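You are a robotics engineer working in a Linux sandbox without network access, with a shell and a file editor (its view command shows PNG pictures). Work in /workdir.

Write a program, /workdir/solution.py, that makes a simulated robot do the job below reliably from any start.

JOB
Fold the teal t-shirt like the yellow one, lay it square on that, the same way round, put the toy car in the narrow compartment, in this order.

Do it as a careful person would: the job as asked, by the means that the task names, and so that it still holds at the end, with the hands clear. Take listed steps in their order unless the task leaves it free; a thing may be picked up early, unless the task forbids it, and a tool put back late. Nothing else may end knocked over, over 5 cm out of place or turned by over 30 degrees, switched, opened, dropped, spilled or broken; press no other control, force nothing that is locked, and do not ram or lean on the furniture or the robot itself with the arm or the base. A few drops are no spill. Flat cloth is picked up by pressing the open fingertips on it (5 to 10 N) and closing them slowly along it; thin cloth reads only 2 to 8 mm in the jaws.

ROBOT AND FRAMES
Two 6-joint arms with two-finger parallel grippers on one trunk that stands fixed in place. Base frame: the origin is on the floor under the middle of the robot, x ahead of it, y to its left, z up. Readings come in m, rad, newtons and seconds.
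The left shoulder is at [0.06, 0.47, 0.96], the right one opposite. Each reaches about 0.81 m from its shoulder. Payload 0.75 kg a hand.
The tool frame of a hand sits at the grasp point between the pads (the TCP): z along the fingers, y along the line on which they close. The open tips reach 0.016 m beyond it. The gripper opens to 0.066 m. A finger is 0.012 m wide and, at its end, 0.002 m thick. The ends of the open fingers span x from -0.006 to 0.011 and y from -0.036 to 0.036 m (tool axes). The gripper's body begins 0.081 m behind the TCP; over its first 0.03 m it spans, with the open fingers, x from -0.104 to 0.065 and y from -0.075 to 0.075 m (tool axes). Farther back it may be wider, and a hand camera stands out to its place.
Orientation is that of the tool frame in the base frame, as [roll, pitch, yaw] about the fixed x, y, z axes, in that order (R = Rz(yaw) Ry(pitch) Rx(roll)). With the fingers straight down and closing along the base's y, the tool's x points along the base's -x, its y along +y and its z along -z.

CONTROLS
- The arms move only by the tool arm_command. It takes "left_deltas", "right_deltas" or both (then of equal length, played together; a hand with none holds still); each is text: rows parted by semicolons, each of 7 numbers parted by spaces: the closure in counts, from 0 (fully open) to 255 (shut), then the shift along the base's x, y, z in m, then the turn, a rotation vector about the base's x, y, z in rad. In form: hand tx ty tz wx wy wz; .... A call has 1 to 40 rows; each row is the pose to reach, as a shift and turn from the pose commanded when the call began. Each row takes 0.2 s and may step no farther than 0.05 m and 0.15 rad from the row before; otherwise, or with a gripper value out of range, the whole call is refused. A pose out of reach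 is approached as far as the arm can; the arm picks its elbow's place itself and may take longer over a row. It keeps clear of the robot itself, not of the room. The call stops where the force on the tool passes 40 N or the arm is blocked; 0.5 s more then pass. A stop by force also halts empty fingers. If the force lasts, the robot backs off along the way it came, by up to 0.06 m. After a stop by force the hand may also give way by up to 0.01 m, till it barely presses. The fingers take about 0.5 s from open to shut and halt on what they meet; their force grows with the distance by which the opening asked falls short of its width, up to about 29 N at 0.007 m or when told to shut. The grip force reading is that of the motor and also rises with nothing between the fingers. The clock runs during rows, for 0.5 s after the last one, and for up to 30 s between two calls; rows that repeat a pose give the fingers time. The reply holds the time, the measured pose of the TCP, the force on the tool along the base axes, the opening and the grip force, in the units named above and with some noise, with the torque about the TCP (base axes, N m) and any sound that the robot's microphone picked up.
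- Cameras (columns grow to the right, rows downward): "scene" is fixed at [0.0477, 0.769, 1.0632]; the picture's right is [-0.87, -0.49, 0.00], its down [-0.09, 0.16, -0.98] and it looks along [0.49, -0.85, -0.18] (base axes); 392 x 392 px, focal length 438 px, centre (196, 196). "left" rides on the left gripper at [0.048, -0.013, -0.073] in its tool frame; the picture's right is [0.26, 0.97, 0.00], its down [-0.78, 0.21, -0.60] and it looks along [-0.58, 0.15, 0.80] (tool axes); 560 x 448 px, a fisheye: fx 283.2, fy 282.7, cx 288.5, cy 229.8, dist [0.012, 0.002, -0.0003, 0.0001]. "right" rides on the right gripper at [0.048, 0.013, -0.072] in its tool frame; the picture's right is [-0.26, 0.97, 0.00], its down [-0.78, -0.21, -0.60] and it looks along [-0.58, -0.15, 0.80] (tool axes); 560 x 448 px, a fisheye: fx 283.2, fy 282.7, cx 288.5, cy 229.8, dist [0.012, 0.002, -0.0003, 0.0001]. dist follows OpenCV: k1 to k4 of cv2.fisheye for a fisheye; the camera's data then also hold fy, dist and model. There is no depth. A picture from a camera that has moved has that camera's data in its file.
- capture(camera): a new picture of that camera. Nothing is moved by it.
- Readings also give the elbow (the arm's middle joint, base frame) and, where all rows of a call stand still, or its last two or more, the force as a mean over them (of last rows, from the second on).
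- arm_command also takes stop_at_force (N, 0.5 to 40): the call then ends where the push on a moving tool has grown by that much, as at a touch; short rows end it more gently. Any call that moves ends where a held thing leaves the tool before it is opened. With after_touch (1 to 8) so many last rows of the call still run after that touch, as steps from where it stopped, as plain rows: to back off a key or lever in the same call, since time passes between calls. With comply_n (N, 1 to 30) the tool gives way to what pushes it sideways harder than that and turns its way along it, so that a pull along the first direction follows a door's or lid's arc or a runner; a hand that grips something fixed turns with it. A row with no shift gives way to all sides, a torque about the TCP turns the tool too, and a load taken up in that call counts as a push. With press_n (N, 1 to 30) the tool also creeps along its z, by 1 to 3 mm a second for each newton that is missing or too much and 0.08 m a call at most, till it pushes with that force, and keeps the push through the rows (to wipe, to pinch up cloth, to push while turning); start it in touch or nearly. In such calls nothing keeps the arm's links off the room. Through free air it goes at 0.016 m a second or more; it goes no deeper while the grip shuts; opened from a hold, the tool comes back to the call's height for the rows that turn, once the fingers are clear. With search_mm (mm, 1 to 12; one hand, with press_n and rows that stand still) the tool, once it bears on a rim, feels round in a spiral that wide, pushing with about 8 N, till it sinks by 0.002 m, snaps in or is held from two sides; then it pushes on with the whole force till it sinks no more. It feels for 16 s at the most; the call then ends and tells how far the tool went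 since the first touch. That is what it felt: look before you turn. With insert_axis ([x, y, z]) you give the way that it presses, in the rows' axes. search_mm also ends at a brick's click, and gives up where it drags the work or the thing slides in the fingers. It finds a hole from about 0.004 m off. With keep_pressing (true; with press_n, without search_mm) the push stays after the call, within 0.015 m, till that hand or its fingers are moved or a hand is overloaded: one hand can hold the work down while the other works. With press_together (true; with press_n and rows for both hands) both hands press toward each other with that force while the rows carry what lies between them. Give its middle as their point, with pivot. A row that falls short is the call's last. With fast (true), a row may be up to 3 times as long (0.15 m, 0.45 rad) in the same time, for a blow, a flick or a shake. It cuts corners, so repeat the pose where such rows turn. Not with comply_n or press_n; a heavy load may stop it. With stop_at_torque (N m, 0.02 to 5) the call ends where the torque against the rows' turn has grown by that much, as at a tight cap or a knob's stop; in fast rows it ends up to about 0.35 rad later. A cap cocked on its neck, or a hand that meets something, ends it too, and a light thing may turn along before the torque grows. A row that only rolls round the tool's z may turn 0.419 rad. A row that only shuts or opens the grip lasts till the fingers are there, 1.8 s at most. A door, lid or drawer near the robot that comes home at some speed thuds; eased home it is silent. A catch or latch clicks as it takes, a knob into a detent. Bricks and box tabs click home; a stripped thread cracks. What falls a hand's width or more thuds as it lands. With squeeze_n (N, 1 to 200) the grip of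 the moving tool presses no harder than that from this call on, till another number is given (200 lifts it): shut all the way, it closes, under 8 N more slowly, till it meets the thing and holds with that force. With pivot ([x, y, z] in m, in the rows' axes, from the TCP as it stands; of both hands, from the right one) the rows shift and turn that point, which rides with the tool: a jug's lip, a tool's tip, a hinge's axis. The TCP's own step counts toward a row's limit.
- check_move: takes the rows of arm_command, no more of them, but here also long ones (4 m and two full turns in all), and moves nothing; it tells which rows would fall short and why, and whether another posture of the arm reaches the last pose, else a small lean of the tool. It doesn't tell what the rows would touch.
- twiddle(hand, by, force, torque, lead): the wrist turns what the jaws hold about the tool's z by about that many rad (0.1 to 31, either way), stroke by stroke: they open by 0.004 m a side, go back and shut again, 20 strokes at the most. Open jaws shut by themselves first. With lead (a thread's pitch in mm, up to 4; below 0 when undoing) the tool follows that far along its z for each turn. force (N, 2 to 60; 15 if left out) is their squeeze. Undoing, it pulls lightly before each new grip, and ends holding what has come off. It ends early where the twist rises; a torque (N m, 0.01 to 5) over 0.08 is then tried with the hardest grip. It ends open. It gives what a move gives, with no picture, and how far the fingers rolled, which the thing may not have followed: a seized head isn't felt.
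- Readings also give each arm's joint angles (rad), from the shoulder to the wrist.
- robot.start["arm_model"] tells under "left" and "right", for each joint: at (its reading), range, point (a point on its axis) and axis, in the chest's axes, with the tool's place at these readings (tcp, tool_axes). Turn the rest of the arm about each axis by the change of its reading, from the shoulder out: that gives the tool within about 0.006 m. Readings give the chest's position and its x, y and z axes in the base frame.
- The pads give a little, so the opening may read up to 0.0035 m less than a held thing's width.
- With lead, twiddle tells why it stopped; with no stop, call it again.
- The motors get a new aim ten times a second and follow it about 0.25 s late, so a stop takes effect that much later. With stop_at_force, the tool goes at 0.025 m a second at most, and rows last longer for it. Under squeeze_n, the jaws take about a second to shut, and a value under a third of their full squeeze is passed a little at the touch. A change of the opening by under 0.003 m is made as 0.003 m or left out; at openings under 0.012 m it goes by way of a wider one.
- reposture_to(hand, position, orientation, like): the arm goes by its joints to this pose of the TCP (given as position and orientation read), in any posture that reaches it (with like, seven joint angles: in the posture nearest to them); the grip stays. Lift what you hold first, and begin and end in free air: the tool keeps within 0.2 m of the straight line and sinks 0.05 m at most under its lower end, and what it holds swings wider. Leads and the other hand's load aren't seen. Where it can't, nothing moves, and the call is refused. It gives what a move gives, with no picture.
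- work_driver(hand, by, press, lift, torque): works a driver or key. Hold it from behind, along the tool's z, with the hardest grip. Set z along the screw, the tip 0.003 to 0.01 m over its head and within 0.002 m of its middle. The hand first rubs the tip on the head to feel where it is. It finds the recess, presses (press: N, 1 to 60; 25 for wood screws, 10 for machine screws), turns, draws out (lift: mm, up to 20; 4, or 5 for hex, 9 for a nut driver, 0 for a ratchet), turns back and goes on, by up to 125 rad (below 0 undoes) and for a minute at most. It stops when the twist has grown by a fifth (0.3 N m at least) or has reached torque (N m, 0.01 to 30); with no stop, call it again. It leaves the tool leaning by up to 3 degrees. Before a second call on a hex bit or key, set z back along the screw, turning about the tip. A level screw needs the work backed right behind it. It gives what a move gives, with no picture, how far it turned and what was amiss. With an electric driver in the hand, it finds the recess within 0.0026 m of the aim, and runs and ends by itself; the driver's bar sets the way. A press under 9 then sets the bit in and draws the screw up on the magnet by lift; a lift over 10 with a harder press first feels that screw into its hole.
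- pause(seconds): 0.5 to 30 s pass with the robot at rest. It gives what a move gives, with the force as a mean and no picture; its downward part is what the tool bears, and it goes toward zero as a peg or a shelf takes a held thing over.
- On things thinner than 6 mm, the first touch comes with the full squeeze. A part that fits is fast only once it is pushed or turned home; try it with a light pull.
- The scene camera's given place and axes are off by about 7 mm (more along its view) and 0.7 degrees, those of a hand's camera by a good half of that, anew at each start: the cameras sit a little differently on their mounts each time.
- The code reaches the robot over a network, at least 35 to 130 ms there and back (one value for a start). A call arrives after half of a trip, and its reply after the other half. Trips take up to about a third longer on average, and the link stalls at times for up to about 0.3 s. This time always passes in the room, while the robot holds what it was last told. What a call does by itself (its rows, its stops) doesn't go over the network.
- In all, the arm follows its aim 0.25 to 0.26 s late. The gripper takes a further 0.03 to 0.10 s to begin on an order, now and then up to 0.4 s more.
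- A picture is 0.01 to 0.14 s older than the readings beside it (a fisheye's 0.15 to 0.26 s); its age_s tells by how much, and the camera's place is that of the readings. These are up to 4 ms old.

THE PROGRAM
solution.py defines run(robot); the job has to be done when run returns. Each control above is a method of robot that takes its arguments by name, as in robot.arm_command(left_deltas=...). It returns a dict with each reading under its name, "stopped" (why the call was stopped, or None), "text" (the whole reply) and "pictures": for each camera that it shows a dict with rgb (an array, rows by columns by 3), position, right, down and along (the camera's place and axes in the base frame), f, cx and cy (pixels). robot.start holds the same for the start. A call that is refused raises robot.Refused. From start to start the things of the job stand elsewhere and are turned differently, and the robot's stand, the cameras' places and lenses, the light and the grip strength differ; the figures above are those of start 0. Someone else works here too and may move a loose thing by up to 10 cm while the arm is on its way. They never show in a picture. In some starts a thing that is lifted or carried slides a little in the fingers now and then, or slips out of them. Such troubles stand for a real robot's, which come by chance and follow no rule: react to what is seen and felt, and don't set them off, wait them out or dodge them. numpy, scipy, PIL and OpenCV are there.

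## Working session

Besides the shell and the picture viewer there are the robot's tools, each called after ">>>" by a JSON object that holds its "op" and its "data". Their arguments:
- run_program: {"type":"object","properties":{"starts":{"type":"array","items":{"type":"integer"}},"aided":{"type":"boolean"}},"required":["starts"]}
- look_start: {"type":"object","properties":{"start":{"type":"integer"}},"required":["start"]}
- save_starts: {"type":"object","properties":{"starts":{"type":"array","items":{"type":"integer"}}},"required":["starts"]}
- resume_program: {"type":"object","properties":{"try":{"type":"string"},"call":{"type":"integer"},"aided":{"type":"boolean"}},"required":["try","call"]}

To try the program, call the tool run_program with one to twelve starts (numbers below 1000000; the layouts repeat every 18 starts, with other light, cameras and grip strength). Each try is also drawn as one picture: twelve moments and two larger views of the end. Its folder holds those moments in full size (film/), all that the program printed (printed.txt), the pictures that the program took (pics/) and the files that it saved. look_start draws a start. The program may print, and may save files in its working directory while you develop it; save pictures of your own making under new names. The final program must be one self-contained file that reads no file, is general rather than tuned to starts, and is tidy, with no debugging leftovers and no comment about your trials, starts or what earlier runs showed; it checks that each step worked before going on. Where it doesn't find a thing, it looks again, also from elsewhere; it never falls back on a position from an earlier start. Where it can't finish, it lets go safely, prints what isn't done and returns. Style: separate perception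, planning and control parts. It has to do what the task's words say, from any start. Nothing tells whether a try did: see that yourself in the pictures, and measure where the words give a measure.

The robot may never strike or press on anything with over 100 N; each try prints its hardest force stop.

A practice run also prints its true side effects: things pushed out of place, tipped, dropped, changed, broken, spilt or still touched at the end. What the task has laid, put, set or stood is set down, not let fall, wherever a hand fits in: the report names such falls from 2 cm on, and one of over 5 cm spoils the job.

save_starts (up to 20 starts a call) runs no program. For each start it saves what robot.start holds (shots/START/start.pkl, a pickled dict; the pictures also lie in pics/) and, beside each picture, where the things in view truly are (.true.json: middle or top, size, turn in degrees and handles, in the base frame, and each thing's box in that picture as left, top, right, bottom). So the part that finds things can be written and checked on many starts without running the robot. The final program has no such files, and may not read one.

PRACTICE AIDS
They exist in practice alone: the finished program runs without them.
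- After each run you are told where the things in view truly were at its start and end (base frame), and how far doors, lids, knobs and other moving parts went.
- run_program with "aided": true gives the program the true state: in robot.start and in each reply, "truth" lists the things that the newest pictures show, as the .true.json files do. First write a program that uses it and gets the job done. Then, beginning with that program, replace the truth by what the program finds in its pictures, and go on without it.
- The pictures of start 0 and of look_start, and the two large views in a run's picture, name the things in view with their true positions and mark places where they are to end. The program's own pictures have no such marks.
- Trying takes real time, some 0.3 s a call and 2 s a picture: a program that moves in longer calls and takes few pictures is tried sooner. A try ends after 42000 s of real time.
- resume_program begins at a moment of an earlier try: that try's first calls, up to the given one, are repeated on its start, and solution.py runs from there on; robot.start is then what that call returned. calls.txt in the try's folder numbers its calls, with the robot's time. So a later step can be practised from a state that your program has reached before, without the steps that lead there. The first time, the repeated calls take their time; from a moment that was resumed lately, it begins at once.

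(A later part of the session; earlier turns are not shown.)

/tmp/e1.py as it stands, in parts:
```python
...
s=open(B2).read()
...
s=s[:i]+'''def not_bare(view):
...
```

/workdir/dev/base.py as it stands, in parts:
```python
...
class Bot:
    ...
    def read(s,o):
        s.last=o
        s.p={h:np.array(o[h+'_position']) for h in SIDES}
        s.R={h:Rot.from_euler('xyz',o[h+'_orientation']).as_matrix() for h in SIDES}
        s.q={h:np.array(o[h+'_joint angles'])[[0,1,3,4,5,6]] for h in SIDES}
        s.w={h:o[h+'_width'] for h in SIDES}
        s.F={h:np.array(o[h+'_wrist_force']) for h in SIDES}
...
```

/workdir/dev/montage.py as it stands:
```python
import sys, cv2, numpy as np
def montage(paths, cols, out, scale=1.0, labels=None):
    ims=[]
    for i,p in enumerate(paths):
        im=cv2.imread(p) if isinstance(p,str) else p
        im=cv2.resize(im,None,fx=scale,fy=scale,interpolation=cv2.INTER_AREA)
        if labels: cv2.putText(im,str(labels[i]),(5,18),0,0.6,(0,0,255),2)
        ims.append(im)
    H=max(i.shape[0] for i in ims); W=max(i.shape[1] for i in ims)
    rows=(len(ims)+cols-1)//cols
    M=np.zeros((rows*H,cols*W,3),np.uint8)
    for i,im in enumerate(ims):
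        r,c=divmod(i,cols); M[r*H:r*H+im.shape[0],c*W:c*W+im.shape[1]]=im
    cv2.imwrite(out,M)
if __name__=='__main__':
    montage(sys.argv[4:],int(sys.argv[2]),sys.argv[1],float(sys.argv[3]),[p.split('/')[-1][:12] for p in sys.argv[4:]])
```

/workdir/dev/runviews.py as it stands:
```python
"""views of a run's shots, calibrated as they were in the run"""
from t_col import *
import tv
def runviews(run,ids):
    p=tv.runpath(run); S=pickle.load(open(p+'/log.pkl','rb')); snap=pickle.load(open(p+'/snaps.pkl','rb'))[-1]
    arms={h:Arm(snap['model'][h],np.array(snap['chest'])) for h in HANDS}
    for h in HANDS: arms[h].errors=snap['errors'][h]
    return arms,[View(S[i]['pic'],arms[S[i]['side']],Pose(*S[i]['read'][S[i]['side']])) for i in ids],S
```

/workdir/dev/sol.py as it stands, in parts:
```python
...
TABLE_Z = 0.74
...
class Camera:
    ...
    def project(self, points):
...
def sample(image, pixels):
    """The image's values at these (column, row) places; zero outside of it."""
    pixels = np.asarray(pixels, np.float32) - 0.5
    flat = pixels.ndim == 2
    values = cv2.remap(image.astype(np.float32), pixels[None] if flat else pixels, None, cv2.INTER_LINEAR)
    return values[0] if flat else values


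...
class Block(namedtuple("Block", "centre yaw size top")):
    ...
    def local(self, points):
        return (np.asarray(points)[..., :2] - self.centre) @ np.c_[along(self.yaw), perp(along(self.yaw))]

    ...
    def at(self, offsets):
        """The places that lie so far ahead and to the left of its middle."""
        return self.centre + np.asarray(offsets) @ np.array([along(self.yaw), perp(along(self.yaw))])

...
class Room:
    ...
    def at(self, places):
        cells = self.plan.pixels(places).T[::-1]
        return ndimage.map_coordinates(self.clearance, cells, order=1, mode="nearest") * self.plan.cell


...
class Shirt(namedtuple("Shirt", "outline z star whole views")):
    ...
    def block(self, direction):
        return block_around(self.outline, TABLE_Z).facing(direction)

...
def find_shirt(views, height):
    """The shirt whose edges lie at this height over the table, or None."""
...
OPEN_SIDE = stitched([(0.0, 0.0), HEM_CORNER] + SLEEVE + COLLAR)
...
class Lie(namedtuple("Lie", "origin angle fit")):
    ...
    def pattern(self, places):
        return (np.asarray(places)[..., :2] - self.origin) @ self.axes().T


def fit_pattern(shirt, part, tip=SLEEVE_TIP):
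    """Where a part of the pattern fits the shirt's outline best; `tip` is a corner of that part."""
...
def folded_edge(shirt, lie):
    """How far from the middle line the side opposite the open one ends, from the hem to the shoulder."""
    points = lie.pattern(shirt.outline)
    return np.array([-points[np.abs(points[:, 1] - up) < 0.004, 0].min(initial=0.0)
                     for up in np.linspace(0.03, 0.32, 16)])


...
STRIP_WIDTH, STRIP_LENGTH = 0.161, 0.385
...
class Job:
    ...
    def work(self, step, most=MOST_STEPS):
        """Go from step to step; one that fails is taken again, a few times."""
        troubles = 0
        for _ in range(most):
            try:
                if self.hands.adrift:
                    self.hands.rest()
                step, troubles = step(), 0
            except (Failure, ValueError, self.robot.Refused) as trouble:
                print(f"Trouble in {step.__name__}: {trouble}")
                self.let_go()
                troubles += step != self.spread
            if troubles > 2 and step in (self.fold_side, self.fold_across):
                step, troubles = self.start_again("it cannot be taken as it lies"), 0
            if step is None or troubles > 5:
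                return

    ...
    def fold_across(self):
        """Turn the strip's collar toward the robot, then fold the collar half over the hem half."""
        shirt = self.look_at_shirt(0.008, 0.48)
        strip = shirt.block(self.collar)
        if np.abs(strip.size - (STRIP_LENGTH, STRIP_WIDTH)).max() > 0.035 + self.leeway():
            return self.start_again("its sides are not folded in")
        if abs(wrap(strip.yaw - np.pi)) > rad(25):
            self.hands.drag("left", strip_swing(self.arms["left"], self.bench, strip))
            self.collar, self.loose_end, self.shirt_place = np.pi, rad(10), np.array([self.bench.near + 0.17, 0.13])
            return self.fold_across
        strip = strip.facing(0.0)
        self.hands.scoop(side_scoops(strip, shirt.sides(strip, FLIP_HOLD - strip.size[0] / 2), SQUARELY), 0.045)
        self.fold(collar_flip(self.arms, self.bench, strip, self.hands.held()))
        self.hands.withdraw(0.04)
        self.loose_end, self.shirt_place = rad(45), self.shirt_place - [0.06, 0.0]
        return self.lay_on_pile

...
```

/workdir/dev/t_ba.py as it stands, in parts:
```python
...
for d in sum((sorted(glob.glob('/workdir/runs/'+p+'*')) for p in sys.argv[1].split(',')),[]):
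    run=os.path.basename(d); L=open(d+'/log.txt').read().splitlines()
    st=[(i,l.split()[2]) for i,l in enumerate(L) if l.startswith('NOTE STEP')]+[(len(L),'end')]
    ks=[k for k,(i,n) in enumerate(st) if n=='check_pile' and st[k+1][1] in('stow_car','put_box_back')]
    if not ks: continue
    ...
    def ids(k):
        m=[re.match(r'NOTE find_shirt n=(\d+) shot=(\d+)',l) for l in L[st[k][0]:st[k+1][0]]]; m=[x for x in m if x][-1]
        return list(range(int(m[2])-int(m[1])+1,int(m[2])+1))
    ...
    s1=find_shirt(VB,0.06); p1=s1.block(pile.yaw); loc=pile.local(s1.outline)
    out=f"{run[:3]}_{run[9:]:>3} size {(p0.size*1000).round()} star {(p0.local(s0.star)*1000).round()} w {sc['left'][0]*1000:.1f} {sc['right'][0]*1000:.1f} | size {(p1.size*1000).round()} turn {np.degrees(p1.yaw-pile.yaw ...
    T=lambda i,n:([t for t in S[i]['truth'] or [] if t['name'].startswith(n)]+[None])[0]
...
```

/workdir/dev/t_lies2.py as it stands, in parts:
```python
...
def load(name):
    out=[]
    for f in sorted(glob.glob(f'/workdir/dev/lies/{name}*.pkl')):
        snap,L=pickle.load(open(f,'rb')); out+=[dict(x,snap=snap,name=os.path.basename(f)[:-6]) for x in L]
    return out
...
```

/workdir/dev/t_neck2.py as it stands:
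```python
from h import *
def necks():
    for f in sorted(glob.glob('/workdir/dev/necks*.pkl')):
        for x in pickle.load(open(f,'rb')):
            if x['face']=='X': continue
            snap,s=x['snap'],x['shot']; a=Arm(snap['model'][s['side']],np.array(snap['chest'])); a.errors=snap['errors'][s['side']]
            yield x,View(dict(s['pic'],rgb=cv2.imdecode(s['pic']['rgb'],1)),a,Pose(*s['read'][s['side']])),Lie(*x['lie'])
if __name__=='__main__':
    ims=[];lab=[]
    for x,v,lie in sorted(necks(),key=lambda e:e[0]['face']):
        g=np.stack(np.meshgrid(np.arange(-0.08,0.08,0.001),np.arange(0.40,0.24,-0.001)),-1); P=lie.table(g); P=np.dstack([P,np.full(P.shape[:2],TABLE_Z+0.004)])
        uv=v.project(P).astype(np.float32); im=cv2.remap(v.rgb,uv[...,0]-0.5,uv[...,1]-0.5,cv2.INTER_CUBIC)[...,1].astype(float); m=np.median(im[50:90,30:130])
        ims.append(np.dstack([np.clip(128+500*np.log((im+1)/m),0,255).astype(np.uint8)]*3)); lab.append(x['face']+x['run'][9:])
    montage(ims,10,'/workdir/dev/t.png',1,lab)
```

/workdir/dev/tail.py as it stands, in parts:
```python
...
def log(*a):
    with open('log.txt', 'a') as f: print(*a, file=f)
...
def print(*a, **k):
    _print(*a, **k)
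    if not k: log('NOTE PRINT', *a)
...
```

View /workdir/dev/t.png

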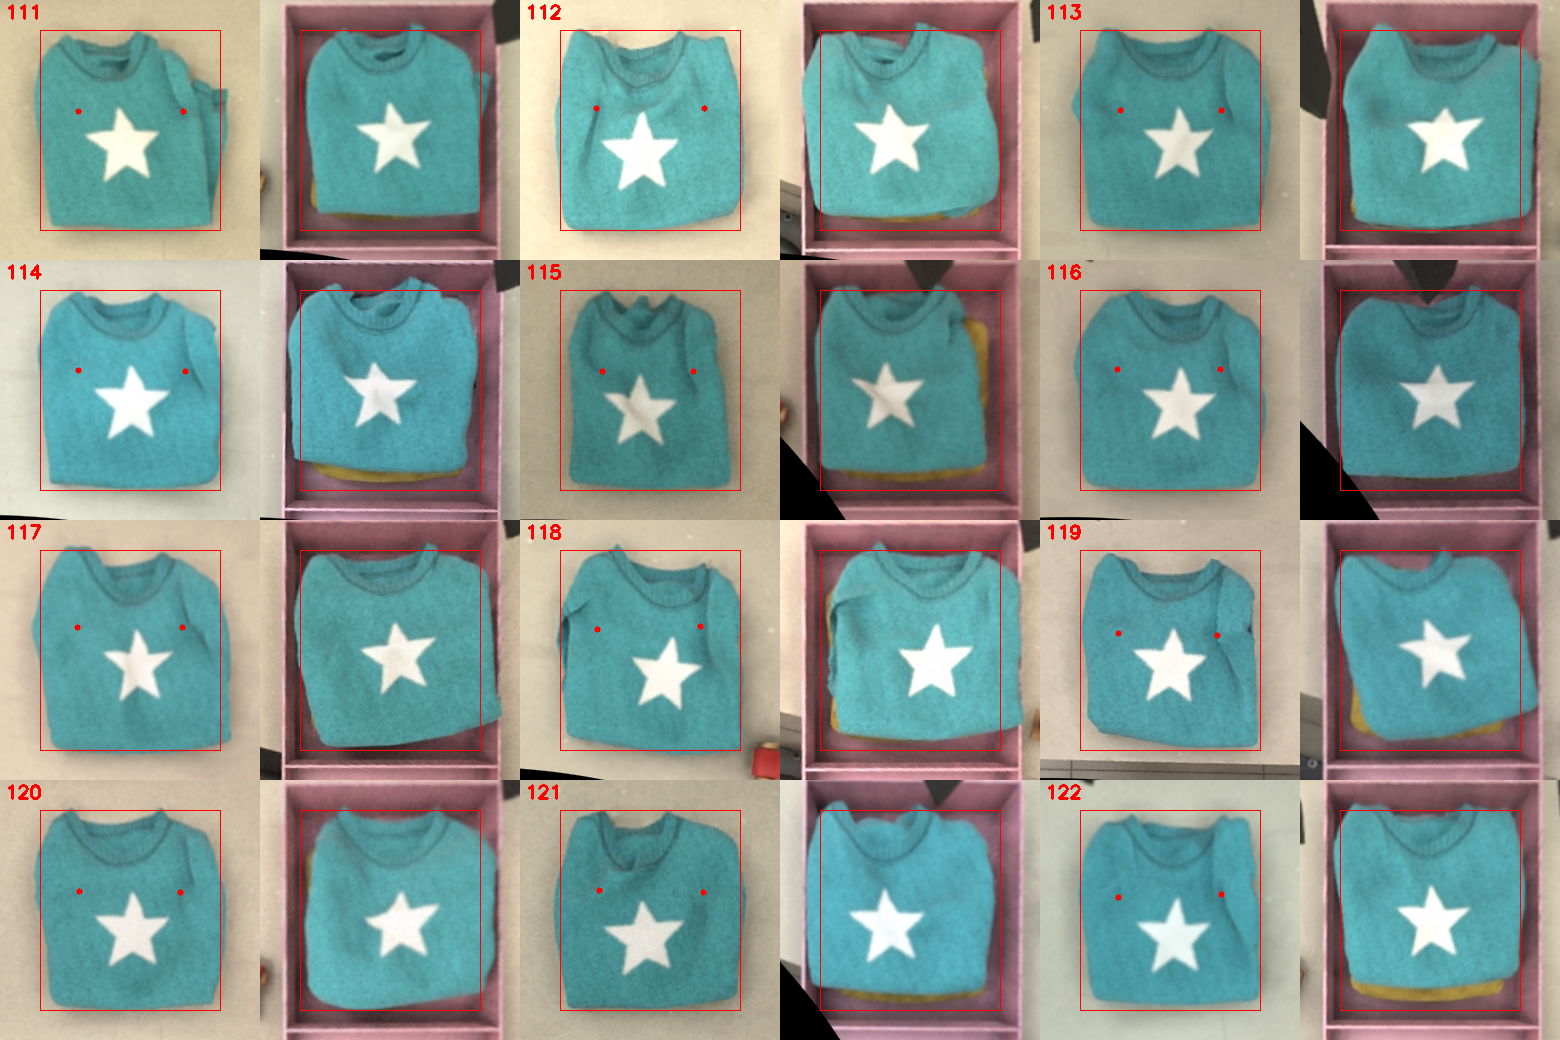

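```bash
cd /workdir/dev; cat t_neck3.py | head -50; python3 - <<'EOF'
import pickle
S=pickle.load(open('/workdir/runs/055_start61/log.pkl','rb'))
for t in S[-3]['truth']:
    if 'shirt' in t['name']: print(t)
EOF
cat ../shots/0/pics/*left*.true.json | head -60
```

```text
from t_neck2 import *
def neckline(view, lie, z=TABLE_Z+0.004):
    light = np.log(cv2.GaussianBlur(view.rgb[..., 1].astype(np.float32), (0, 0), 0.7) + 4)
    spokes = along(rad(np.arange(-150, -29, 2.5))).T
    darkness = []
    for shift in itertools.product(np.arange(-0.006, 0.0061, 0.001), repeat=2):
        arcs = lie.table(np.add((0, 0.367), shift) + np.multiply.outer(0.055 + np.array([-0.005, 0, 0.005]), spokes))
        inner, seam, outer = sample(light, view.project(np.insert(arcs, 2, z, axis=2))).reshape(3, 7, 7).mean(2)
        darkness.append(np.sort(np.minimum(inner, outer) - seam)[1])
    return max(darkness)
for x,v,lie in sorted(necks(),key=lambda e:e[0]['face']): print(x['face']+x['run'][9:],f'{neckline(v,lie):.3f}',end='  ')
{'name': 'teal t-shirt', 'centre': [0.679, -0.39, 0.801], 'corners': [[0.591, -0.47, 0.797], [0.757, -0.477, 0.801], [0.787, -0.321, 0.791], [0.603, -0.321, 0.805]], 'top_z': 0.831, 'own_corners': [[0.742, -0.374, 0.794], [0.711, -0.414, 0.797], [0.714, -0.364, 0.804], [0.656, -0.38, 0.795]], 'lies_open': 0.27, 'neck': [0.771, -0.369, 0.786]}
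{'name': 'folded yellow t-shirt', 'centre': [0.681, -0.391, 0.774], 'size': [0.18, 0.199, 0.02], 'yaw': -96.0, 'tilt': 0, 'foot_top_z': [0.764, 0.785]}
{'name': 'folded white t-shirt', 'centre': [0.68, -0.392, 0.754], 'size': [0.18, 0.199, 0.02], 'yaw': -96.0, 'tilt': 0, 'foot_top_z': [0.741, 0.766]}
{"time_s": 0.0, "things": [{"name": "teal t-shirt", "centre": [0.573, 0.34, 0.762], "corners": [[0.453, 0.385, 0.742], [0.508, 0.263, 0.747], [0.656, 0.263, 0.753], [0.649, 0.397, 0.744]], "top_z": 0.8, "own_corners": [[0.488, 0.322, 0.742], [0.578, 0.256, 0.741], [0.635, 0.278, 0.741], [0.464, 0.392, 0.741]], "lies_open": 0.26, "neck": [0.634, 0.346, 0.742], "box": [254, 152, 389, 285]}, {"name": "toy car", "centre": [0.475, -0.253, 0.759], "size": [0.074, 0.041, 0.038], "yaw": 115.0, "tilt": 0, "foot_top_z": [0.74, 0.778], "box": [-29, 80, 2, 129]}]}
```

```bash
cd /workdir/dev; cat > t_nk.py <<'EOF'
"""true neck point drawn on the last view of each step"""
from h import *
from runviews import runviews
ims=[];lab=[]
for run in sys.argv[1].split(','):
    d='/workdir/runs/'+run; L=open(d+'/log.txt').read().splitlines()
    st=[(i,l.split()[2]) for i,l in enumerate(L) if l.startswith('NOTE STEP')]+[(len(L),'end')]
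    names=[n for _,n in st]; kc=len(names)-1-names[::-1].index('check_pile'); ks=max(k for k in range(kc) if names[k]=='fold_side')
    for k in (ks,ks+1,ks+2,ks+3,kc):
        m=[re.match(r'NOTE find_shirt n=(\d+) shot=(\d+)',l) for l in L[st[k][0]:st[k+1][0]]]; m=[x for x in m if x][-1]
        ids=list(range(int(m[2])-int(m[1])+1,int(m[2])+1)); arms,V,S=runviews(run,ids)
        t=[t for i in ids for t in S[i]['truth'] if t['name'].startswith('teal')][-1]; n=np.array(t['neck'])
        sh=find_shirt(V,n[2]-TABLE_Z+0.005); b=sh.block(np.pi/2 if k<ks+2 else np.pi if k==ks+2 else 0)
        fr=b._replace(centre=b.at((b.local(n)[0]-0.03,0 if k>ks else b.local(n)[1])))
        g=np.stack(np.meshgrid(np.arange(0.07,-0.07,-0.00075),np.arange(0.115,-0.115,-0.00075),indexing='ij'),-1); P=np.dstack([fr.at(g),np.full(g.shape[:2],n[2])])
        v=max(V,key=lambda v:(sample(~v.hidden,v.project(P))>0.99).sum()); px=v.project(P)
        im=np.dstack([sample(v.rgb[...,c],px) for c in (2,1,0)]).astype(np.uint8).copy(); q=fr.local(n)
        cv2.circle(im,(int((0.115-q[1])/0.00075),int((0.07-q[0])/0.00075)),3,(0,0,255),-1); ims.append(im); lab.append(f'{run[9:]} {b.local(n)[1]*1000:.0f} z{n[2]:.3f}')
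montage(ims,5,'/workdir/dev/t.png',1,lab)
EOF
python3 t_nk.py 055_start56,055_start61,055_start64,055_start65,055_start71,055_start69
```

```text
(no output)
```

View /workdir/dev/t.png

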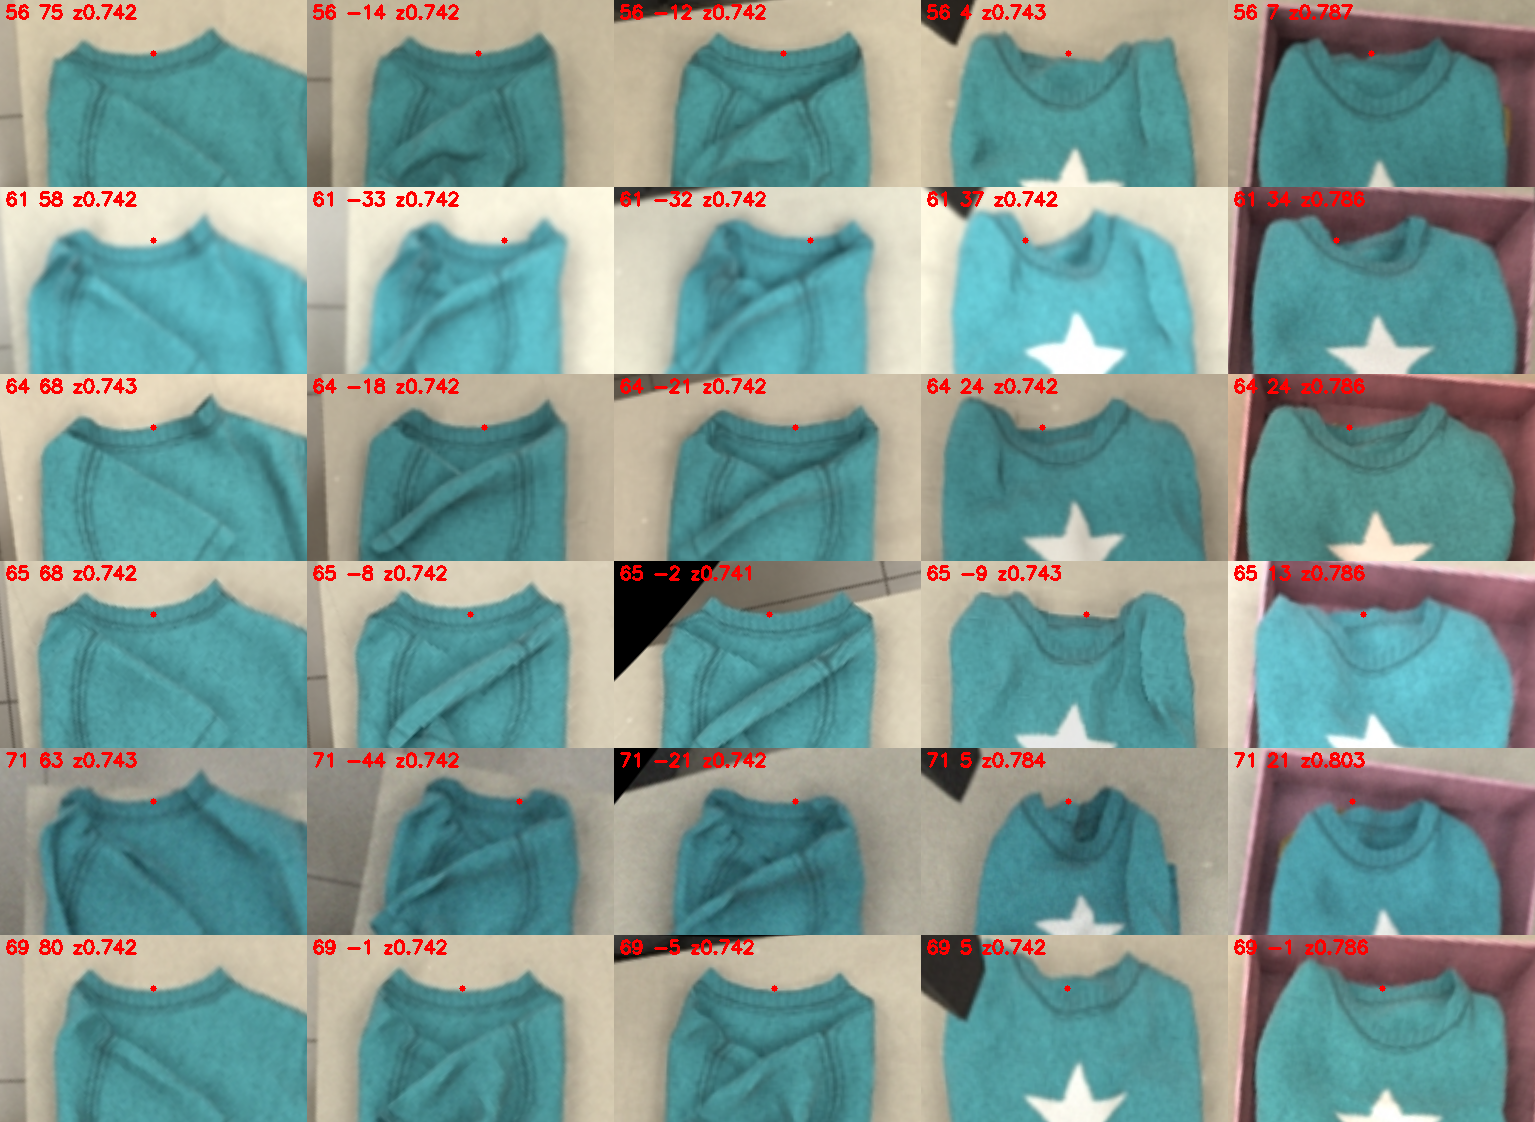

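```bash
cd /workdir/dev; cat > t_bias.py <<'EOF'
"""edges of the first fold and of the strip, in the pattern's frame"""
from h import *
from runviews import runviews
U=(0.335,0.30,0.26,0.22,0.18,0.10,0.03); A=[];B=[];C=[];N=[]
for d in sum((sorted(glob.glob('/workdir/runs/'+p+'*')) for p in sys.argv[1].split(',')),[]):
    run=os.path.basename(d); L=open(d+'/log.txt').read().splitlines()
    st=[(i,l.split()[2]) for i,l in enumerate(L) if l.startswith('NOTE STEP')]+[(len(L),'end')]; names=[n for _,n in st]
    def ids(k):
        m=[re.match(r'NOTE find_shirt n=(\d+) shot=(\d+)',l) for l in L[st[k][0]:st[k+1][0]]]; m=[x for x in m if x]
        return list(range(int(m[-1][2])-int(m[-1][1])+1,int(m[-1][2])+1)) if m else None
    for k in range(len(names)-2):
        if names[k:k+2]!=['fold_side','fold_across'] or not ids(k+1): continue
        a,b=ids(k),ids(k+1); c=ids(k+3) if names[k+2:k+4]==['fold_across','lay_on_pile'] else None
        arms,V,S=runviews(run,a+b+(c or [])); s0=find_shirt(V[:len(a)],0.004); s1=find_shirt(V[len(a):len(a+b)],0.008); lie=fit_pattern(s0,OPEN_SIDE)
        def edges(s,f): p=lie.pattern(s.outline); return np.array([f(p[np.abs(p[:,1]-u)<0.004,0]) for u in U])*1000
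        e0,e1,e2=-edges(s0,np.min),-edges(s1,np.min),edges(s1,np.max)
        T=lambda i:([t for t in S[i]['truth'] or [] if t['name'].startswith('teal')]+[None])[0]
        n=[round(lie.pattern(T(i)['neck'])[0]*1000) if T(i) else None for i in (a[-1],b[-1])]
        plan=np.clip(STRIP_WIDTH-np.median(folded_edge(s0,lie)),0.074,0.086)*1000; out=''
        if c:
            s2=find_shirt(V[len(a+b):],0.018); p=s2.block(0.0)
            out=f"pack {(p.size*1000).round().astype(int)} star {p.local(s2.star)[1]*1000:.0f}" if s2.star is not None else ''
            if T(c[-1]): out+=f" neck {p.local(T(c[-1])['neck'])[1]*1000:.0f}"
        print(f'{run[:3]}_{run[9:]:>3}',e0.round().astype(int),e1.round().astype(int),f'plan {plan:.0f}',e2.round().astype(int),n,out)
        A.append(e0);B.append(e1);C.append(e2);N.append(e2-plan)
for X in (A,B,C,N): print(np.mean(X,0).round(),np.std(X,0).round())
EOF
python3 t_bias.py 055_,059_,060_,061_
```

```text
055_ 56 [71 74 77 81 82 85 80] [60 64 69 69 72 71 68] plan 79 [74 77 77 75 74 73 72] [9, 18] pack [193 173] star 1 neck 4
055_ 60 [79 80 77 76 76 72 63] [71 72 71 70 68 64 55] plan 85 [88 89 86 85 83 81 79] [9, 19] pack [199 198] star -8 neck 10
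055_ 61 [66 71 76 81 86 88 84] [56 67 72 73 74 78 72] plan 76 [73 72 72 72 70 72 70] [28, 33] pack [196 171] star -2 neck 36
055_ 63 [61 69 71 71 72 75 69] [48 59 61 64 63 63 56] plan 86 [81 79 81 79 78 77 72] [10, 20] pack [191 170] star -0 neck -4
055_ 64 [72 76 79 82 84 86 82] [67 72 73 76 77 78 72] plan 78 [77 76 75 76 78 75 72] [14, 20] pack [193 187] star -1 neck 25
055_ 65 [78 79 81 82 80 79 73] [75 74 77 78 78 77 71] plan 81 [80 78 75 72 70 67 63] [9, 12] pack [188 175] star 6 neck -9
055_ 67 [77 78 80 80 82 81 71] [70 72 74 74 74 71 63] plan 81 [77 80 80 80 80 81 81] [14, 21] pack [193 191] star -9 neck 10
055_ 68 [82 84 87 90 92 93 85] [72 75 77 79 80 79 73] plan 74 [68 73 71 70 68 63 60] [17, 27] pack [192 188] star 0 neck 24
055_ 69 [69 71 72 73 73 75 71] [53 61 62 63 64 63 56] plan 86 [86 87 86 83 84 83 83] [4, 15] pack [201 179] star -1 neck -0
055_ 70 [71 72 76 78 79 76 62] [64 67 68 70 71 66 55] plan 85 [79 84 82 80 79 76 72] [18, 23] pack [194 191] star -11 neck 12
055_ 71 [ 65  67  74  81  87  98 104] [58 65 75 73 81 90 93] plan 74 [69 73 69 67 67 66 72] [23, 31] pack [206 163] star -3 neck 4
059_ 87 [62 70 75 72 70 65 90] [54 64 69 68 66 63 80] plan 86 [78 83 84 81 81 79 68] [-6, 1] pack [186 218] star 10 neck 20
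059_ 88 [64 70 74 80 82 84 78] [58 64 68 73 75 74 68] plan 81 [81 79 76 78 76 77 76] [9, 15] pack [216 147] star 11 neck 7
059_ 88 [66 72 76 81 83 83 75] [52 60 67 72 73 71 67] plan 80 [74 74 74 75 75 76 73] [24, 38] pack [199 179] star -3 neck 28
059_ 89 [69 73 70 67 67 67 65] [57 67 66 63 59 55 46] plan 86 [ 84  87  83  82  81  82 100] [5, 11] pack [191 186] star -15 neck 13
059_ 90 [64 71 77 82 84 89 83] [58 67 73 76 78 81 75] plan 78 [76 76 75 75 75 74 69] [11, 18] pack [201 158] star -0 neck -6
059_ 90 [69 78 80 83 84 82 81] [61 73 75 79 81 82 83] plan 80 [75 77 75 73 72 64 49] [3, 10]  neck 11
059_ 93 [70 75 78 81 83 87 79] [61 69 70 72 71 73 66] plan 79 [77 79 76 76 77 77 76] [22, 25] pack [194 177] star -6 neck 24
059_ 94 [78 82 83 86 85 86 75] [70 76 78 80 79 81 75] plan 77 [79 81 81 78 75 68 59] [9, 18] 
059_ 95 [63 69 73 76 78 84 79] [51 57 61 64 65 68 64] plan 83 [85 85 85 81 79 76 70] [7, 18] 
059_ 96 [67 72 72 73 74 78 73] [58 62 65 65 66 70 63] plan 86 [83 86 86 85 84 85 85] [9, 20] pack [194 178] star -6 neck -13
059_ 96 [ 71  75  84  93  98 103 101] [63 69 76 85 89 93 93] plan 74 [73 72 72 70 69 68 65] [17, 24] pack [193 175] star 4 neck 14
059_ 98 [68 74 77 82 82 82 82] [59 66 69 72 72 70 68] plan 79 [79 81 79 77 78 76 74] [16, 23] pack [193 186] star -10 neck 20
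060_104 [80 82 84 86 88 83 82] [71 78 80 84 84 83 76] plan 76 [75 69 70 68 66 60 49] [24, 30] pack [186 189] star 5 neck 27
060_104 [ 69  75  81  88  95 102 102] [71 73 77 82 86 90 88] plan 74 [65 67 67 67 67 65 62] [24, 26] pack [190 181] star -3 neck 18
060_106 [63 65 62 62 63 63 62] [60 62 58 56 57 55 54] plan 86 [84 84 83 82 83 79 74] [7, 17] 
060_108 [80 80 80 80 81 82 73] [73 74 76 77 75 74 64] plan 81 [77 78 78 78 77 80 78] [10, 18] pack [196 188] star -1 neck 16
060_108 [69 73 75 74 73 74 71] [64 67 69 69 66 68 63] plan 86 [82 82 81 81 78 78 69] [9, 16] pack [194 182] star -5 neck 11
061_111 [71 74 76 77 79 80 77] [60 67 68 67 67 64 58] plan 84 [83 86 82 79 77 72 78] [None, None] pack [189 182] star -4
061_111 [ 57  52  59  68  83 103  85] [54 59 73 64 77 91 98] plan 77 [74 77 72 73 72 68 74] [None, None] pack [196 188] star 9
061_112 [84 83 86 89 88 87 79] [76 75 78 79 78 77 68] plan 74 [75 77 76 75 74 71 69] [None, None] pack [199 185] star 9
061_113 [77 78 80 81 84 83 75] [67 69 72 73 73 73 67] plan 79 [81 84 81 81 80 79 72] [None, None] pack [200 196] star -7
061_114 [74 78 82 84 85 85 77] [68 72 75 78 77 77 70] plan 79 [70 78 76 75 75 75 76] [None, None] pack [193 184] star -2
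061_115 [78 78 81 83 84 87 80] [66 68 71 73 74 73 62] plan 78 [74 74 74 74 73 69 69] [None, None] pack [194 159] star 10
061_116 [75 76 75 78 80 86 83] [58 66 67 68 68 72 74] plan 81 [87 88 83 80 78 72 61] [None, None] pack [198 188] star -9
061_117 [77 78 80 80 80 79 75] [69 71 73 76 76 78 73] plan 82 [83 86 83 83 83 85 83] [None, None] pack [206 194] star -6
061_118 [71 74 79 81 82 84 76] [68 71 75 77 78 78 71] plan 80 [76 78 78 77 76 74 68] [None, None] pack [207 184] star -15
061_119 [66 72 78 82 86 94 93] [53 64 68 74 77 80 77] plan 74 [77 78 75 71 69 58 76] [None, None] pack [189 176] star -0
061_120 [70 77 80 84 86 92 86] [64 70 75 76 76 80 74] plan 75 [74 72 70 70 70 72 70] [None, None] pack [194 188] star -2
061_121 [81 84 85 85 86 84 76] [75 79 80 81 82 80 70] plan 76 [70 72 73 75 77 78 82] [None, None] pack [194 188] star 6
061_122 [68 73 76 81 84 88 83] [64 69 72 74 76 78 73] plan 78 [73 74 74 74 75 75 75] [None, None] pack [188 177] star -4
[71. 74. 77. 80. 82. 84. 79.] [ 6.  6.  6.  6.  7.  9. 10.]
[63. 68. 71. 73. 74. 74. 70.] [ 7.  5.  5.  6.  7.  9. 11.]
[77. 79. 77. 76. 76. 74. 72.] [5. 5. 5. 5. 5. 6. 9.]
[-2. -1. -2. -3. -4. -6. -8.] [3. 3. 3. 2. 3. 5. 8.]
```

```bash
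cd /workdir/dev; for s in 112 113 121; do echo == $s; sed -n '/STEP stow_car/,$p' ../runs/061_start$s/log.txt | grep NOTE | grep -v find_box | cut -c1-130; done; grep NOTE ../runs/061_start111/log.txt | grep -E "STEP|packet_fault|PRINT|corner_to|hanging" | cut -c1-170
```

```text
== 112
NOTE STEP stow_car after call 205 t=366.6 real=2098
NOTE find_car c=[ 0.493 -0.431] yaw=179 size=[0.074 0.041]
NOTE find_car c=[ 0.493 -0.43 ] yaw=-180 size=[0.074 0.041]
NOTE SHUT {'right': (0.0, [0.492, -0.433, 0.759])}
NOTE PRINT Trouble in stow_car: the thing was not caught by its body
NOTE STEP stow_car after call 227 t=390.5 real=2113
NOTE find_car c=[ 0.586 -0.415] yaw=0 size=[0.074 0.041]
NOTE find_car c=[ 0.584 -0.415] yaw=180 size=[0.074 0.041]
NOTE SHUT {'right': (0.0331, [0.583, -0.413, 0.75])}
NOTE STEP stow_car after call 247 t=419.0 real=2161
NOTE find_car c=[ 0.624 -0.269] yaw=102 size=[0.074 0.041]
NOTE find_car c=[ 0.613 -0.266] yaw=102 size=[0.074 0.041]
NOTE STEP tidy_up after call 256 t=429.4 real=2169
NOTE STEP put_box_back after call 256 t=429.4 real=2169
NOTE PRINT undone []
== 113
NOTE STEP stow_car after call 236 t=415.0 real=2052
NOTE find_car c=[0.302 0.016] yaw=60 size=[0.074 0.041]
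NOTE find_car c=[0.303 0.021] yaw=62 size=[0.074 0.041]
NOTE SHUT {'left': (0.0, [0.303, 0.023, 0.757])}
NOTE PRINT Trouble in stow_car: the thing was not caught by its body
NOTE STEP stow_car after call 259 t=446.5 real=2071
NOTE find_car c=[0.301 0.085] yaw=56 size=[0.074 0.041]
NOTE find_car c=[0.302 0.09 ] yaw=56 size=[0.074 0.041]
NOTE SHUT {'left': (0.027, [0.302, 0.092, 0.759])}
NOTE STEP stow_car after call 280 t=479.9 real=2105
NOTE find_car c=[ 0.413 -0.073] yaw=73 size=[0.074 0.041]
NOTE find_car c=[ 0.406 -0.069] yaw=73 size=[0.074 0.041]
NOTE STEP tidy_up after call 290 t=493.7 real=2114
NOTE STEP put_box_back after call 290 t=493.7 real=2115
NOTE PRINT undone []
== 121
NOTE STEP stow_car after call 237 t=408.5 real=2021
NOTE find_car c=[ 0.496 -0.416] yaw=180 size=[0.074 0.041]
NOTE find_car c=[ 0.495 -0.416] yaw=-180 size=[0.074 0.041]
NOTE SHUT {'right': (0.0, [0.495, -0.415, 0.757])}
NOTE PRINT Trouble in stow_car: the thing was not caught by its body
NOTE STEP stow_car after call 259 t=432.9 real=2038
NOTE find_car c=[ 0.547 -0.44 ] yaw=-178 size=[0.074 0.041]
NOTE find_car c=[ 0.547 -0.44 ] yaw=1 size=[0.074 0.041]
NOTE SHUT {'right': (0.027, [0.546, -0.436, 0.758])}
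NOTE STEP stow_car after call 279 t=459.4 real=2063
NOTE find_car c=[ 0.621 -0.185] yaw=66 size=[0.074 0.041]
NOTE find_car c=[ 0.607 -0.184] yaw=65 size=[0.074 0.041]
NOTE STEP tidy_up after call 288 t=469.1 real=2071
NOTE STEP put_box_back after call 288 t=469.1 real=2071
NOTE PRINT undone []
NOTE STEP survey after call 2 t=2.3 real=2
NOTE STEP spread after call 34 t=31.7 real=136
NOTE corner_to_lift (array([0.406, 0.398]), 78)
NOTE hanging_ends ([[0.435, 0.119, 0.933], [0.439, 0.056, 0.933]], array([0.421, 0.12 , 1.337]))
NOTE STEP fold_side after call 67 t=120.1 real=1124
NOTE STEP fold_across after call 88 t=159.3 real=1424
NOTE STEP fold_across after call 99 t=181.9 real=1517
NOTE STEP lay_on_pile after call 112 t=210.1 real=1695
NOTE packet_fault None size=[0.189 0.182] star=[-0.013 -0.004] out=0.003 creases=0
NOTE STEP lay_on_pile after call 148 t=270.8 real=1738
NOTE packet_fault None size=[0.19 0.18] star=[-0.017 -0.005] out=0.004 creases=0
NOTE STEP check_pile after call 170 t=313.4 real=2031
NOTE packet_fault it is creased size=[0.18  0.187] star=[-0.013 -0.002] out=0.003 creases=342
NOTE PRINT The shirt is folded anew: it is creased
NOTE STEP spread after call 180 t=328.2 real=2045
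NOTE STEP fetch after call 186 t=334.2 real=2051
NOTE STEP spread after call 199 t=357.8 real=2178
NOTE corner_to_lift (array([0.363, 0.038]), 68)
NOTE hanging_ends ([[0.401, 0.124, 1.035]], array([0.422, 0.12 , 1.339]))
NOTE PRINT Trouble in spread: the shirt has not come to lie open
NOTE STEP spread after call 281 t=487.2 real=2526
NOTE corner_to_lift (array([ 0.274, -0.024]), 124)
NOTE hanging_ends ([[0.406, 0.119, 0.974]], array([0.423, 0.122, 1.338]))
NOTE hanging_ends ([[0.405, 0.118, 0.97]], array([0.423, 0.122, 1.338]))
NOTE hanging_ends ([[0.405, 0.12, 0.97]], array([0.423, 0.122, 1.338]))
NOTE PRINT Trouble in spread: the shirt has not come to lie open
NOTE STEP spread after call 334 t=584.3 real=2911
NOTE corner_to_lift (array([0.556, 0.227]), 90)
NOTE hanging_ends ([[0.441, 0.108, 0.945], [0.439, 0.054, 0.973]], array([0.419, 0.119, 1.337]))
NOTE PRINT Trouble in spread: the shirt has not come to lie open
NOTE STEP spread after call 371 t=651.6 real=3211
NOTE corner_to_lift (array([ 0.298, -0.011]), 120)
NOTE hanging_ends ([[0.407, 0.123, 0.946]], array([0.42 , 0.122, 1.338]))
NOTE PRINT Trouble in spread: the shirt has not come to lie open
NOTE STEP spread after call 408 t=715.2 real=3491
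NOTE corner_to_lift (array([0.523, 0.28 ]), 90)
NOTE hanging_ends ([[0.406, 0.093, 0.952], [0.473, 0.111, 0.96]], array([0.422, 0.119, 1.34 ]))
NOTE STEP fold_side after call 441 t=790.0 real=3922
NOTE STEP fold_across after call 457 t=822.5 real=4040
NOTE STEP fold_across after call 468 t=845.3 real=4085
NOTE STEP lay_on_pile after call 481 t=874.0 real=4203
NOTE packet_fault None size=[0.196 0.188] star=[-0.013  0.009] out=0.003 creases=0
NOTE STEP lay_on_pile after call 517 t=928.9 real=4238
NOTE packet_fault None size=[0.195 0.19 ] star=[-0.016  0.008] out=0.004 creases=117
NOTE STEP check_pile after call 539 t=971.0 real=4460
NOTE packet_fault None size=[0.186 0.179] star=[-0.019  0.001] out=0.004 creases=0
NOTE STEP put_box_back after call 552 t=987.9 real=4473
NOTE STEP stow_car after call 570 t=1014.9 real=4508
NOTE STEP stow_car after call 589 t=1041.5 real=4531
NOTE STEP tidy_up after call 598 t=1051.9 real=4540
NOTE STEP put_box_back after call 598 t=1051.9 real=4540
NOTE PRINT undone []
```

```bash
cd /workdir/dev; sed -n '/STEP put_box_back after call 1/,$p' ../runs/061_start112/log.txt | grep -v views_of | cut -c1-170 | head -70; grep find_box ../runs/061_start112/log.txt | head -1
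```

```text
NOTE STEP put_box_back after call 187 t=338.7 real=2037
  shot 45 right
  shot 46 right
NOTE find_box c=[ 0.403 -0.236] yaw=20 size=[0.309 0.212]
  #194 t=349.7 (2045s) slide_box right tip=[ 0.2563 -0.2866  0.9074] e=[-1.9  1.3 -2.6] eR=[-0.3  0.9 -0.3] w=0.03 m=0.56 F=[10.3, 8.1, 0.2]
  #195 t=351.6 (2046s) move right tip=[ 0.2587 -0.2856  0.787 ] e=[ 0.7  2.5 -0. ] eR=[0.2 0.1 0.3] w=0.03 m=0.50 F=[1.6, 1.0, 5.9]
  #196 t=353.0 (2056s) _logged_set right tip=[ 0.258  -0.2865  0.7854] e=[-0.1  1.6 -1.6] eR=[0.1 0.2 0.2] w=0.0027 m=0.50 F=[1.0, 0.9, 2.9]
NOTE SHUT {'right': (0.0027, [0.258, -0.287, 0.785])}
  #197 t=356.8 (2089s) move right tip=[ 0.5625 -0.2796  0.787 ] e=[-1.6  0.3  0. ] eR=[0.1 0.2 0.5] w=0.0027 m=0.39 F=[-20.3, -6.3, 4.6]
  #198 t=358.2 (2091s) _logged_set right tip=[ 0.5637 -0.2806  0.7847] e=[-0.4 -0.7 -2.3] eR=[0.1 0.2 0.3] w=0.0296 m=0.39 F=[-11.8, -3.4, 3.4]
  #199 t=359.5 (2092s) move right tip=[ 0.564  -0.2807  0.88  ] e=[-0.  -0.7 -7. ] eR=[0.  0.6 0.1] w=0.0296 m=0.43 F=[0.6, 0.5, -7.1]
  shot 47 right
  shot 48 right
NOTE find_box c=[ 0.721 -0.242] yaw=14 size=[0.309 0.213]
NOTE STEP stow_car after call 205 t=366.6 real=2098
  shot 49 right
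  shot 50 right
NOTE find_box c=[ 0.722 -0.242] yaw=14 size=[0.307 0.214]
  shot 51 right
NOTE find_car c=[ 0.493 -0.431] yaw=179 size=[0.074 0.041]
  #215 t=377.9 (2106s) carry_car right tip=[ 0.4922 -0.4307  0.8674] e=[-1.  -0.1 -1.7] eR=[ 0.2 -0.  -0.2] w=0.0657 m=0.85 F=[1.8, 0.6, 5.0]
  shot 52 right
NOTE find_car c=[ 0.493 -0.43 ] yaw=-180 size=[0.074 0.041]
  #218 t=380.4 (2108s) move right tip=[ 0.4921 -0.428   0.7972] e=[-0.6  1.5 -1.8] eR=[0.2 0.1 0. ] w=0.0555 m=0.73 F=[3.1, 0.3, 4.9]
  #219 t=381.6 (2109s) move right tip=[ 0.4921 -0.4322  0.7599] e=[-1.1 -1.1 -1. ] eR=[ 0.1  0.  -0.1] w=0.0555 m=0.64 F=[2.7, 0.6, 4.7]
  #220 t=383.1 (2109s) _logged_set right tip=[ 0.4918 -0.4326  0.7586] e=[-1.5 -1.6 -2.3] eR=[-0.   0.  -0.1] w=0.0 m=0.64 F=[-0.1, -0.1, 4.4]
NOTE SHUT {'right': (0.0, [0.492, -0.433, 0.759])}
  #221 t=384.1 (2110s) _logged_set right tip=[ 0.4918 -0.4327  0.7586] e=[-1.5 -1.7 -2.3] eR=[-0.  0. -0.] w=0.0559 m=0.64 F=[-0.3, -0.2, 3.9]
NOTE PRINT Trouble in stow_car: the thing was not caught by its body
  #222 t=385.1 (2110s) _logged_set left tip=[0.3307 0.4224 1.0476] e=[ 0.7  2.4 -2.3] eR=[0.4 0.5 0. ] w=0.0399 m=0.63 F=[8.9, -0.1, 3.6]
  #222 t=385.1 (2110s) _logged_set right tip=[ 0.4917 -0.4329  0.7586] e=[-1.5 -1.8 -2.3] eR=[-0.1  0.   0. ] w=0.0399 m=0.64 F=[-0.4, -0.3, 3.9]
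  #223 t=386.4 (2111s) move left tip=[0.3293 0.4226 1.148 ] e=[-0.7  2.5 -1.9] eR=[ 0.3 -0.2  0.1] w=0.0399 m=0.29 F=[-10.0, 1.3, -11.1]
  #223 t=386.4 (2111s) move right tip=[ 0.4948 -0.4333  0.8547] e=[ 1.5 -2.2 -6.2] eR=[ 0.1  0.3 -0.2] w=0.0399 m=0.70 F=[0.6, 0.1, -7.6]
NOTE STEP stow_car after call 227 t=390.5 real=2113
  #228 t=391.9 (2114s) make_room_for left tip=[0.3335 0.4193 1.0476] e=[ 3.5 -0.8 -2.4] eR=[-0.   0.6  0.3] w=0.0661 m=0.54 F=[10.8, -2.7, 6.6]
  shot 53 right
  shot 54 right
NOTE find_box c=[ 0.724 -0.242] yaw=14 size=[0.302 0.213]
  shot 55 right
NOTE find_car c=[ 0.586 -0.415] yaw=0 size=[0.074 0.041]
  #238 t=402.7 (2122s) carry_car right tip=[ 0.5855 -0.4156  0.8685] e=[-1.  -0.4 -0.5] eR=[ 0.1  0.3 -0.2] w=0.0657 m=0.53 F=[-16.1, -1.2, 0.3]
  shot 56 right
NOTE find_car c=[ 0.584 -0.415] yaw=180 size=[0.074 0.041]
  #241 t=405.3 (2125s) move right tip=[ 0.5837 -0.4152  0.8045] e=[-0.3 -0.5  5.5] eR=[0.1 0.1 0.1] w=0.0555 m=0.45 F=[5.7, -0.3, 17.9]
  #242 t=406.6 (2133s) move right tip=[ 0.5853 -0.4135  0.7597] e=[1.  0.7 6.2] eR=[ 0.2 -0.3 -0. ] w=0.0555 m=0.37 F=[-5.2, -1.9, 15.2]
  #243 t=408.2 (2138s) _logged_set right tip=[ 0.5829 -0.4127  0.75  ] e=[-1.4  1.5 -3.5] eR=[ 0.2  0.3 -0.2] w=0.0331 m=0.37 F=[-2.9, -0.8, 5.3]
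NOTE SHUT {'right': (0.0331, [0.583, -0.413, 0.75])}
  #244 t=413.6 (2142s) move right tip=[ 0.6057 -0.2699  0.8374] e=[-0.5  0.7 -4.3] eR=[ 0.3  0.4 -0.1] w=0.0331 m=0.24 F=[-25.7, -9.4, -0.3]
  #245 t=415.2 (2144s) move right tip=[ 0.6076 -0.2702  0.7939] e=[0.8 1.2 2.6] eR=[ 0.3 -0.2  0.3] w=0.0331 m=0.20 F=[5.7, 3.0, 8.6]
  #246 t=417.4 (2155s) _logged_set right tip=[ 0.6075 -0.2701  0.7897] e=[ 0.7  1.3 -1.6] eR=[ 0.4 -0.3  0.3] w=0.0376 m=0.20 F=[6.6, 2.7, 7.5]
  #247 t=419.0 (2161s) move right tip=[ 0.6066 -0.2709  0.8862] e=[-0.2  0.4 -5.1] eR=[0.1 0.4 0.3] w=0.0399 m=0.18 F=[-23.6, -8.4, -2.0]
NOTE STEP stow_car after call 247 t=419.0 real=2161
  shot 57 right
  shot 58 right
NOTE find_box c=[ 0.729 -0.23 ] yaw=18 size=[0.306 0.214]
  shot 59 right
NOTE find_car c=[ 0.624 -0.269] yaw=102 size=[0.074 0.041]
NOTE find_car c=[ 0.613 -0.266] yaw=102 size=[0.074 0.041]
NOTE STEP tidy_up after call 256 t=429.4 real=2169
NOTE STEP put_box_back after call 256 t=429.4 real=2169
NOTE PRINT undone []
NOTE find_box c=[ 0.712 -0.246] yaw=13 size=[0.309 0.21 ]
```

```bash
cd /workdir/dev; cat > t_cr.py <<'EOF'
"""rejected packets on the pile, with their state on the table before"""
from h import *
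from runviews import runviews
ims=[];lab=[]
def rect(V,fr,h):
    g=np.stack(np.meshgrid(np.arange(0.13,-0.13,-0.001),np.arange(0.13,-0.13,-0.001),indexing='ij'),-1); P=np.dstack([fr.at(g),np.full(g.shape[:2],TABLE_Z+h)])
    v=max(V,key=lambda v:(sample(~v.hidden,v.project(P))>0.99)[30:230,30:230].sum()); px=v.project(P)
    return np.dstack([sample(v.rgb[...,c],px) for c in (2,1,0)]).astype(np.uint8).copy()
for d in sum((sorted(glob.glob('/workdir/runs/'+p+'*')) for p in sys.argv[1].split(',')),[]):
    run=os.path.basename(d); L=open(d+'/log.txt').read().splitlines()
    st=[(i,l.split()[2]) for i,l in enumerate(L) if l.startswith('NOTE STEP')]+[(len(L),'end')]
    def ids(k):
        m=[re.match(r'NOTE find_shirt n=(\d+) shot=(\d+)',l) for l in L[st[k][0]:st[k+1][0]]]; m=[x for x in m if x][-1]
        return list(range(int(m[2])-int(m[1])+1,int(m[2])+1))
    for k in range(len(st)-1):
        why=[l for l in L[st[k][0]:st[k+1][0]] if 'folded anew' in l]
        if why and st[k][1] in('check_pile','lay_on_pile'):
            print(run,st[k][1],why[0][36:],[l[18:] for l in L[st[k][0]:st[k+1][0]] if 'packet_fault' in l],[l for l in L[st[k-1][0]:st[k][0]] if 'SCOOP' in l or 'DROP' in l])
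            a,b=ids(k-1),ids(k); arms,V,S=runviews(run,a+b); h=0.064 if st[k][1]=='check_pile' else 0.02
            ims+=[rect(V[:len(a)],find_shirt(V[:len(a)],0.018).block(0.0),0.02),rect(V[len(a):],find_shirt(V[len(a):],h).block(0.2),h)]; lab+=[run[9:],'']
montage(ims,6,'/workdir/dev/t.png',1,lab)
EOF
python3 t_cr.py 055_,059_,060_,061_
```

```text
059_start87 lay_on_pile  it is not of the yellow one's size ["it is not of the yellow one's size size=[0.186 0.218] star=[-0.022  0.01 ] out=0.015 creases=29"] ["NOTE SCOOP {'left': (0.0043, [0.346, 0.198, 0.747]), 'right': (0.0043, [0.329, 0.094, 0.747])}"]
059_start88 lay_on_pile  it is not of the yellow one's size ["it is not of the yellow one's size size=[0.216 0.147] star=[-0.007  0.011] out=0.001 creases=157"] ["NOTE SCOOP {'left': (0.0044, [0.35, 0.203, 0.746]), 'right': (0.0067, [0.329, 0.112, 0.748])}"]
059_start90 check_pile  it is not of the yellow one's size ["it is not of the yellow one's size size=[0.182 0.158] star=[-0.021  0.008] out=0.002 creases=5"] ["NOTE SCOOP {'left': (0.0091, [0.501, 0.166, 0.751]), 'right': (0.007, [0.5, 0.066, 0.755])}"]
059_start90 lay_on_pile  its front is not on top ['show failed too many indices for array: array is 0-dimensional, but 1 were indexed'] ["NOTE SCOOP {'left': (0.0055, [0.441, 0.199, 0.746]), 'right': (0.0038, [0.425, 0.098, 0.75])}"]
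059_start96 lay_on_pile  its front is not on top ['show failed too many indices for array: array is 0-dimensional, but 1 were indexed'] ["NOTE SCOOP {'left': (0.0063, [0.494, 0.173, 0.747]), 'right': (0.0088, [0.498, 0.071, 0.749])}", "NOTE DROP carrying ['left'] 2"]
060_start104 check_pile  it does not lie square on the yellow one ['None size=[0.175 0.181] star=[-0.031  0.004] out=0.003 creases=0'] ["NOTE SCOOP {'left': (0.009, [0.493, 0.18, 0.747]), 'right': (0.0061, [0.477, 0.081, 0.748])}"]
060_start106 check_pile  it is creased ['it is creased size=[0.199 0.182] star=[-0.01   0.003] out=0.003 creases=378'] ["NOTE SCOOP {'left': (0.0071, [0.498, 0.173, 0.748]), 'right': (0.0067, [0.502, 0.067, 0.748])}"]
060_start108 lay_on_pile  its front is not on top ['show failed too many indices for array: array is 0-dimensional, but 1 were indexed'] ["NOTE SCOOP {'left': (0.0081, [0.501, 0.173, 0.75]), 'right': (0.009, [0.5, 0.067, 0.748])}", "NOTE DROP carrying ['right'] 4"]
061_start111 check_pile  it is creased ['it is creased size=[0.18  0.187] star=[-0.013 -0.002] out=0.003 creases=342'] ["NOTE SCOOP {'left': (0.0087, [0.499, 0.178, 0.75]), 'right': (0.0034, [0.491, 0.072, 0.748])}"]
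```

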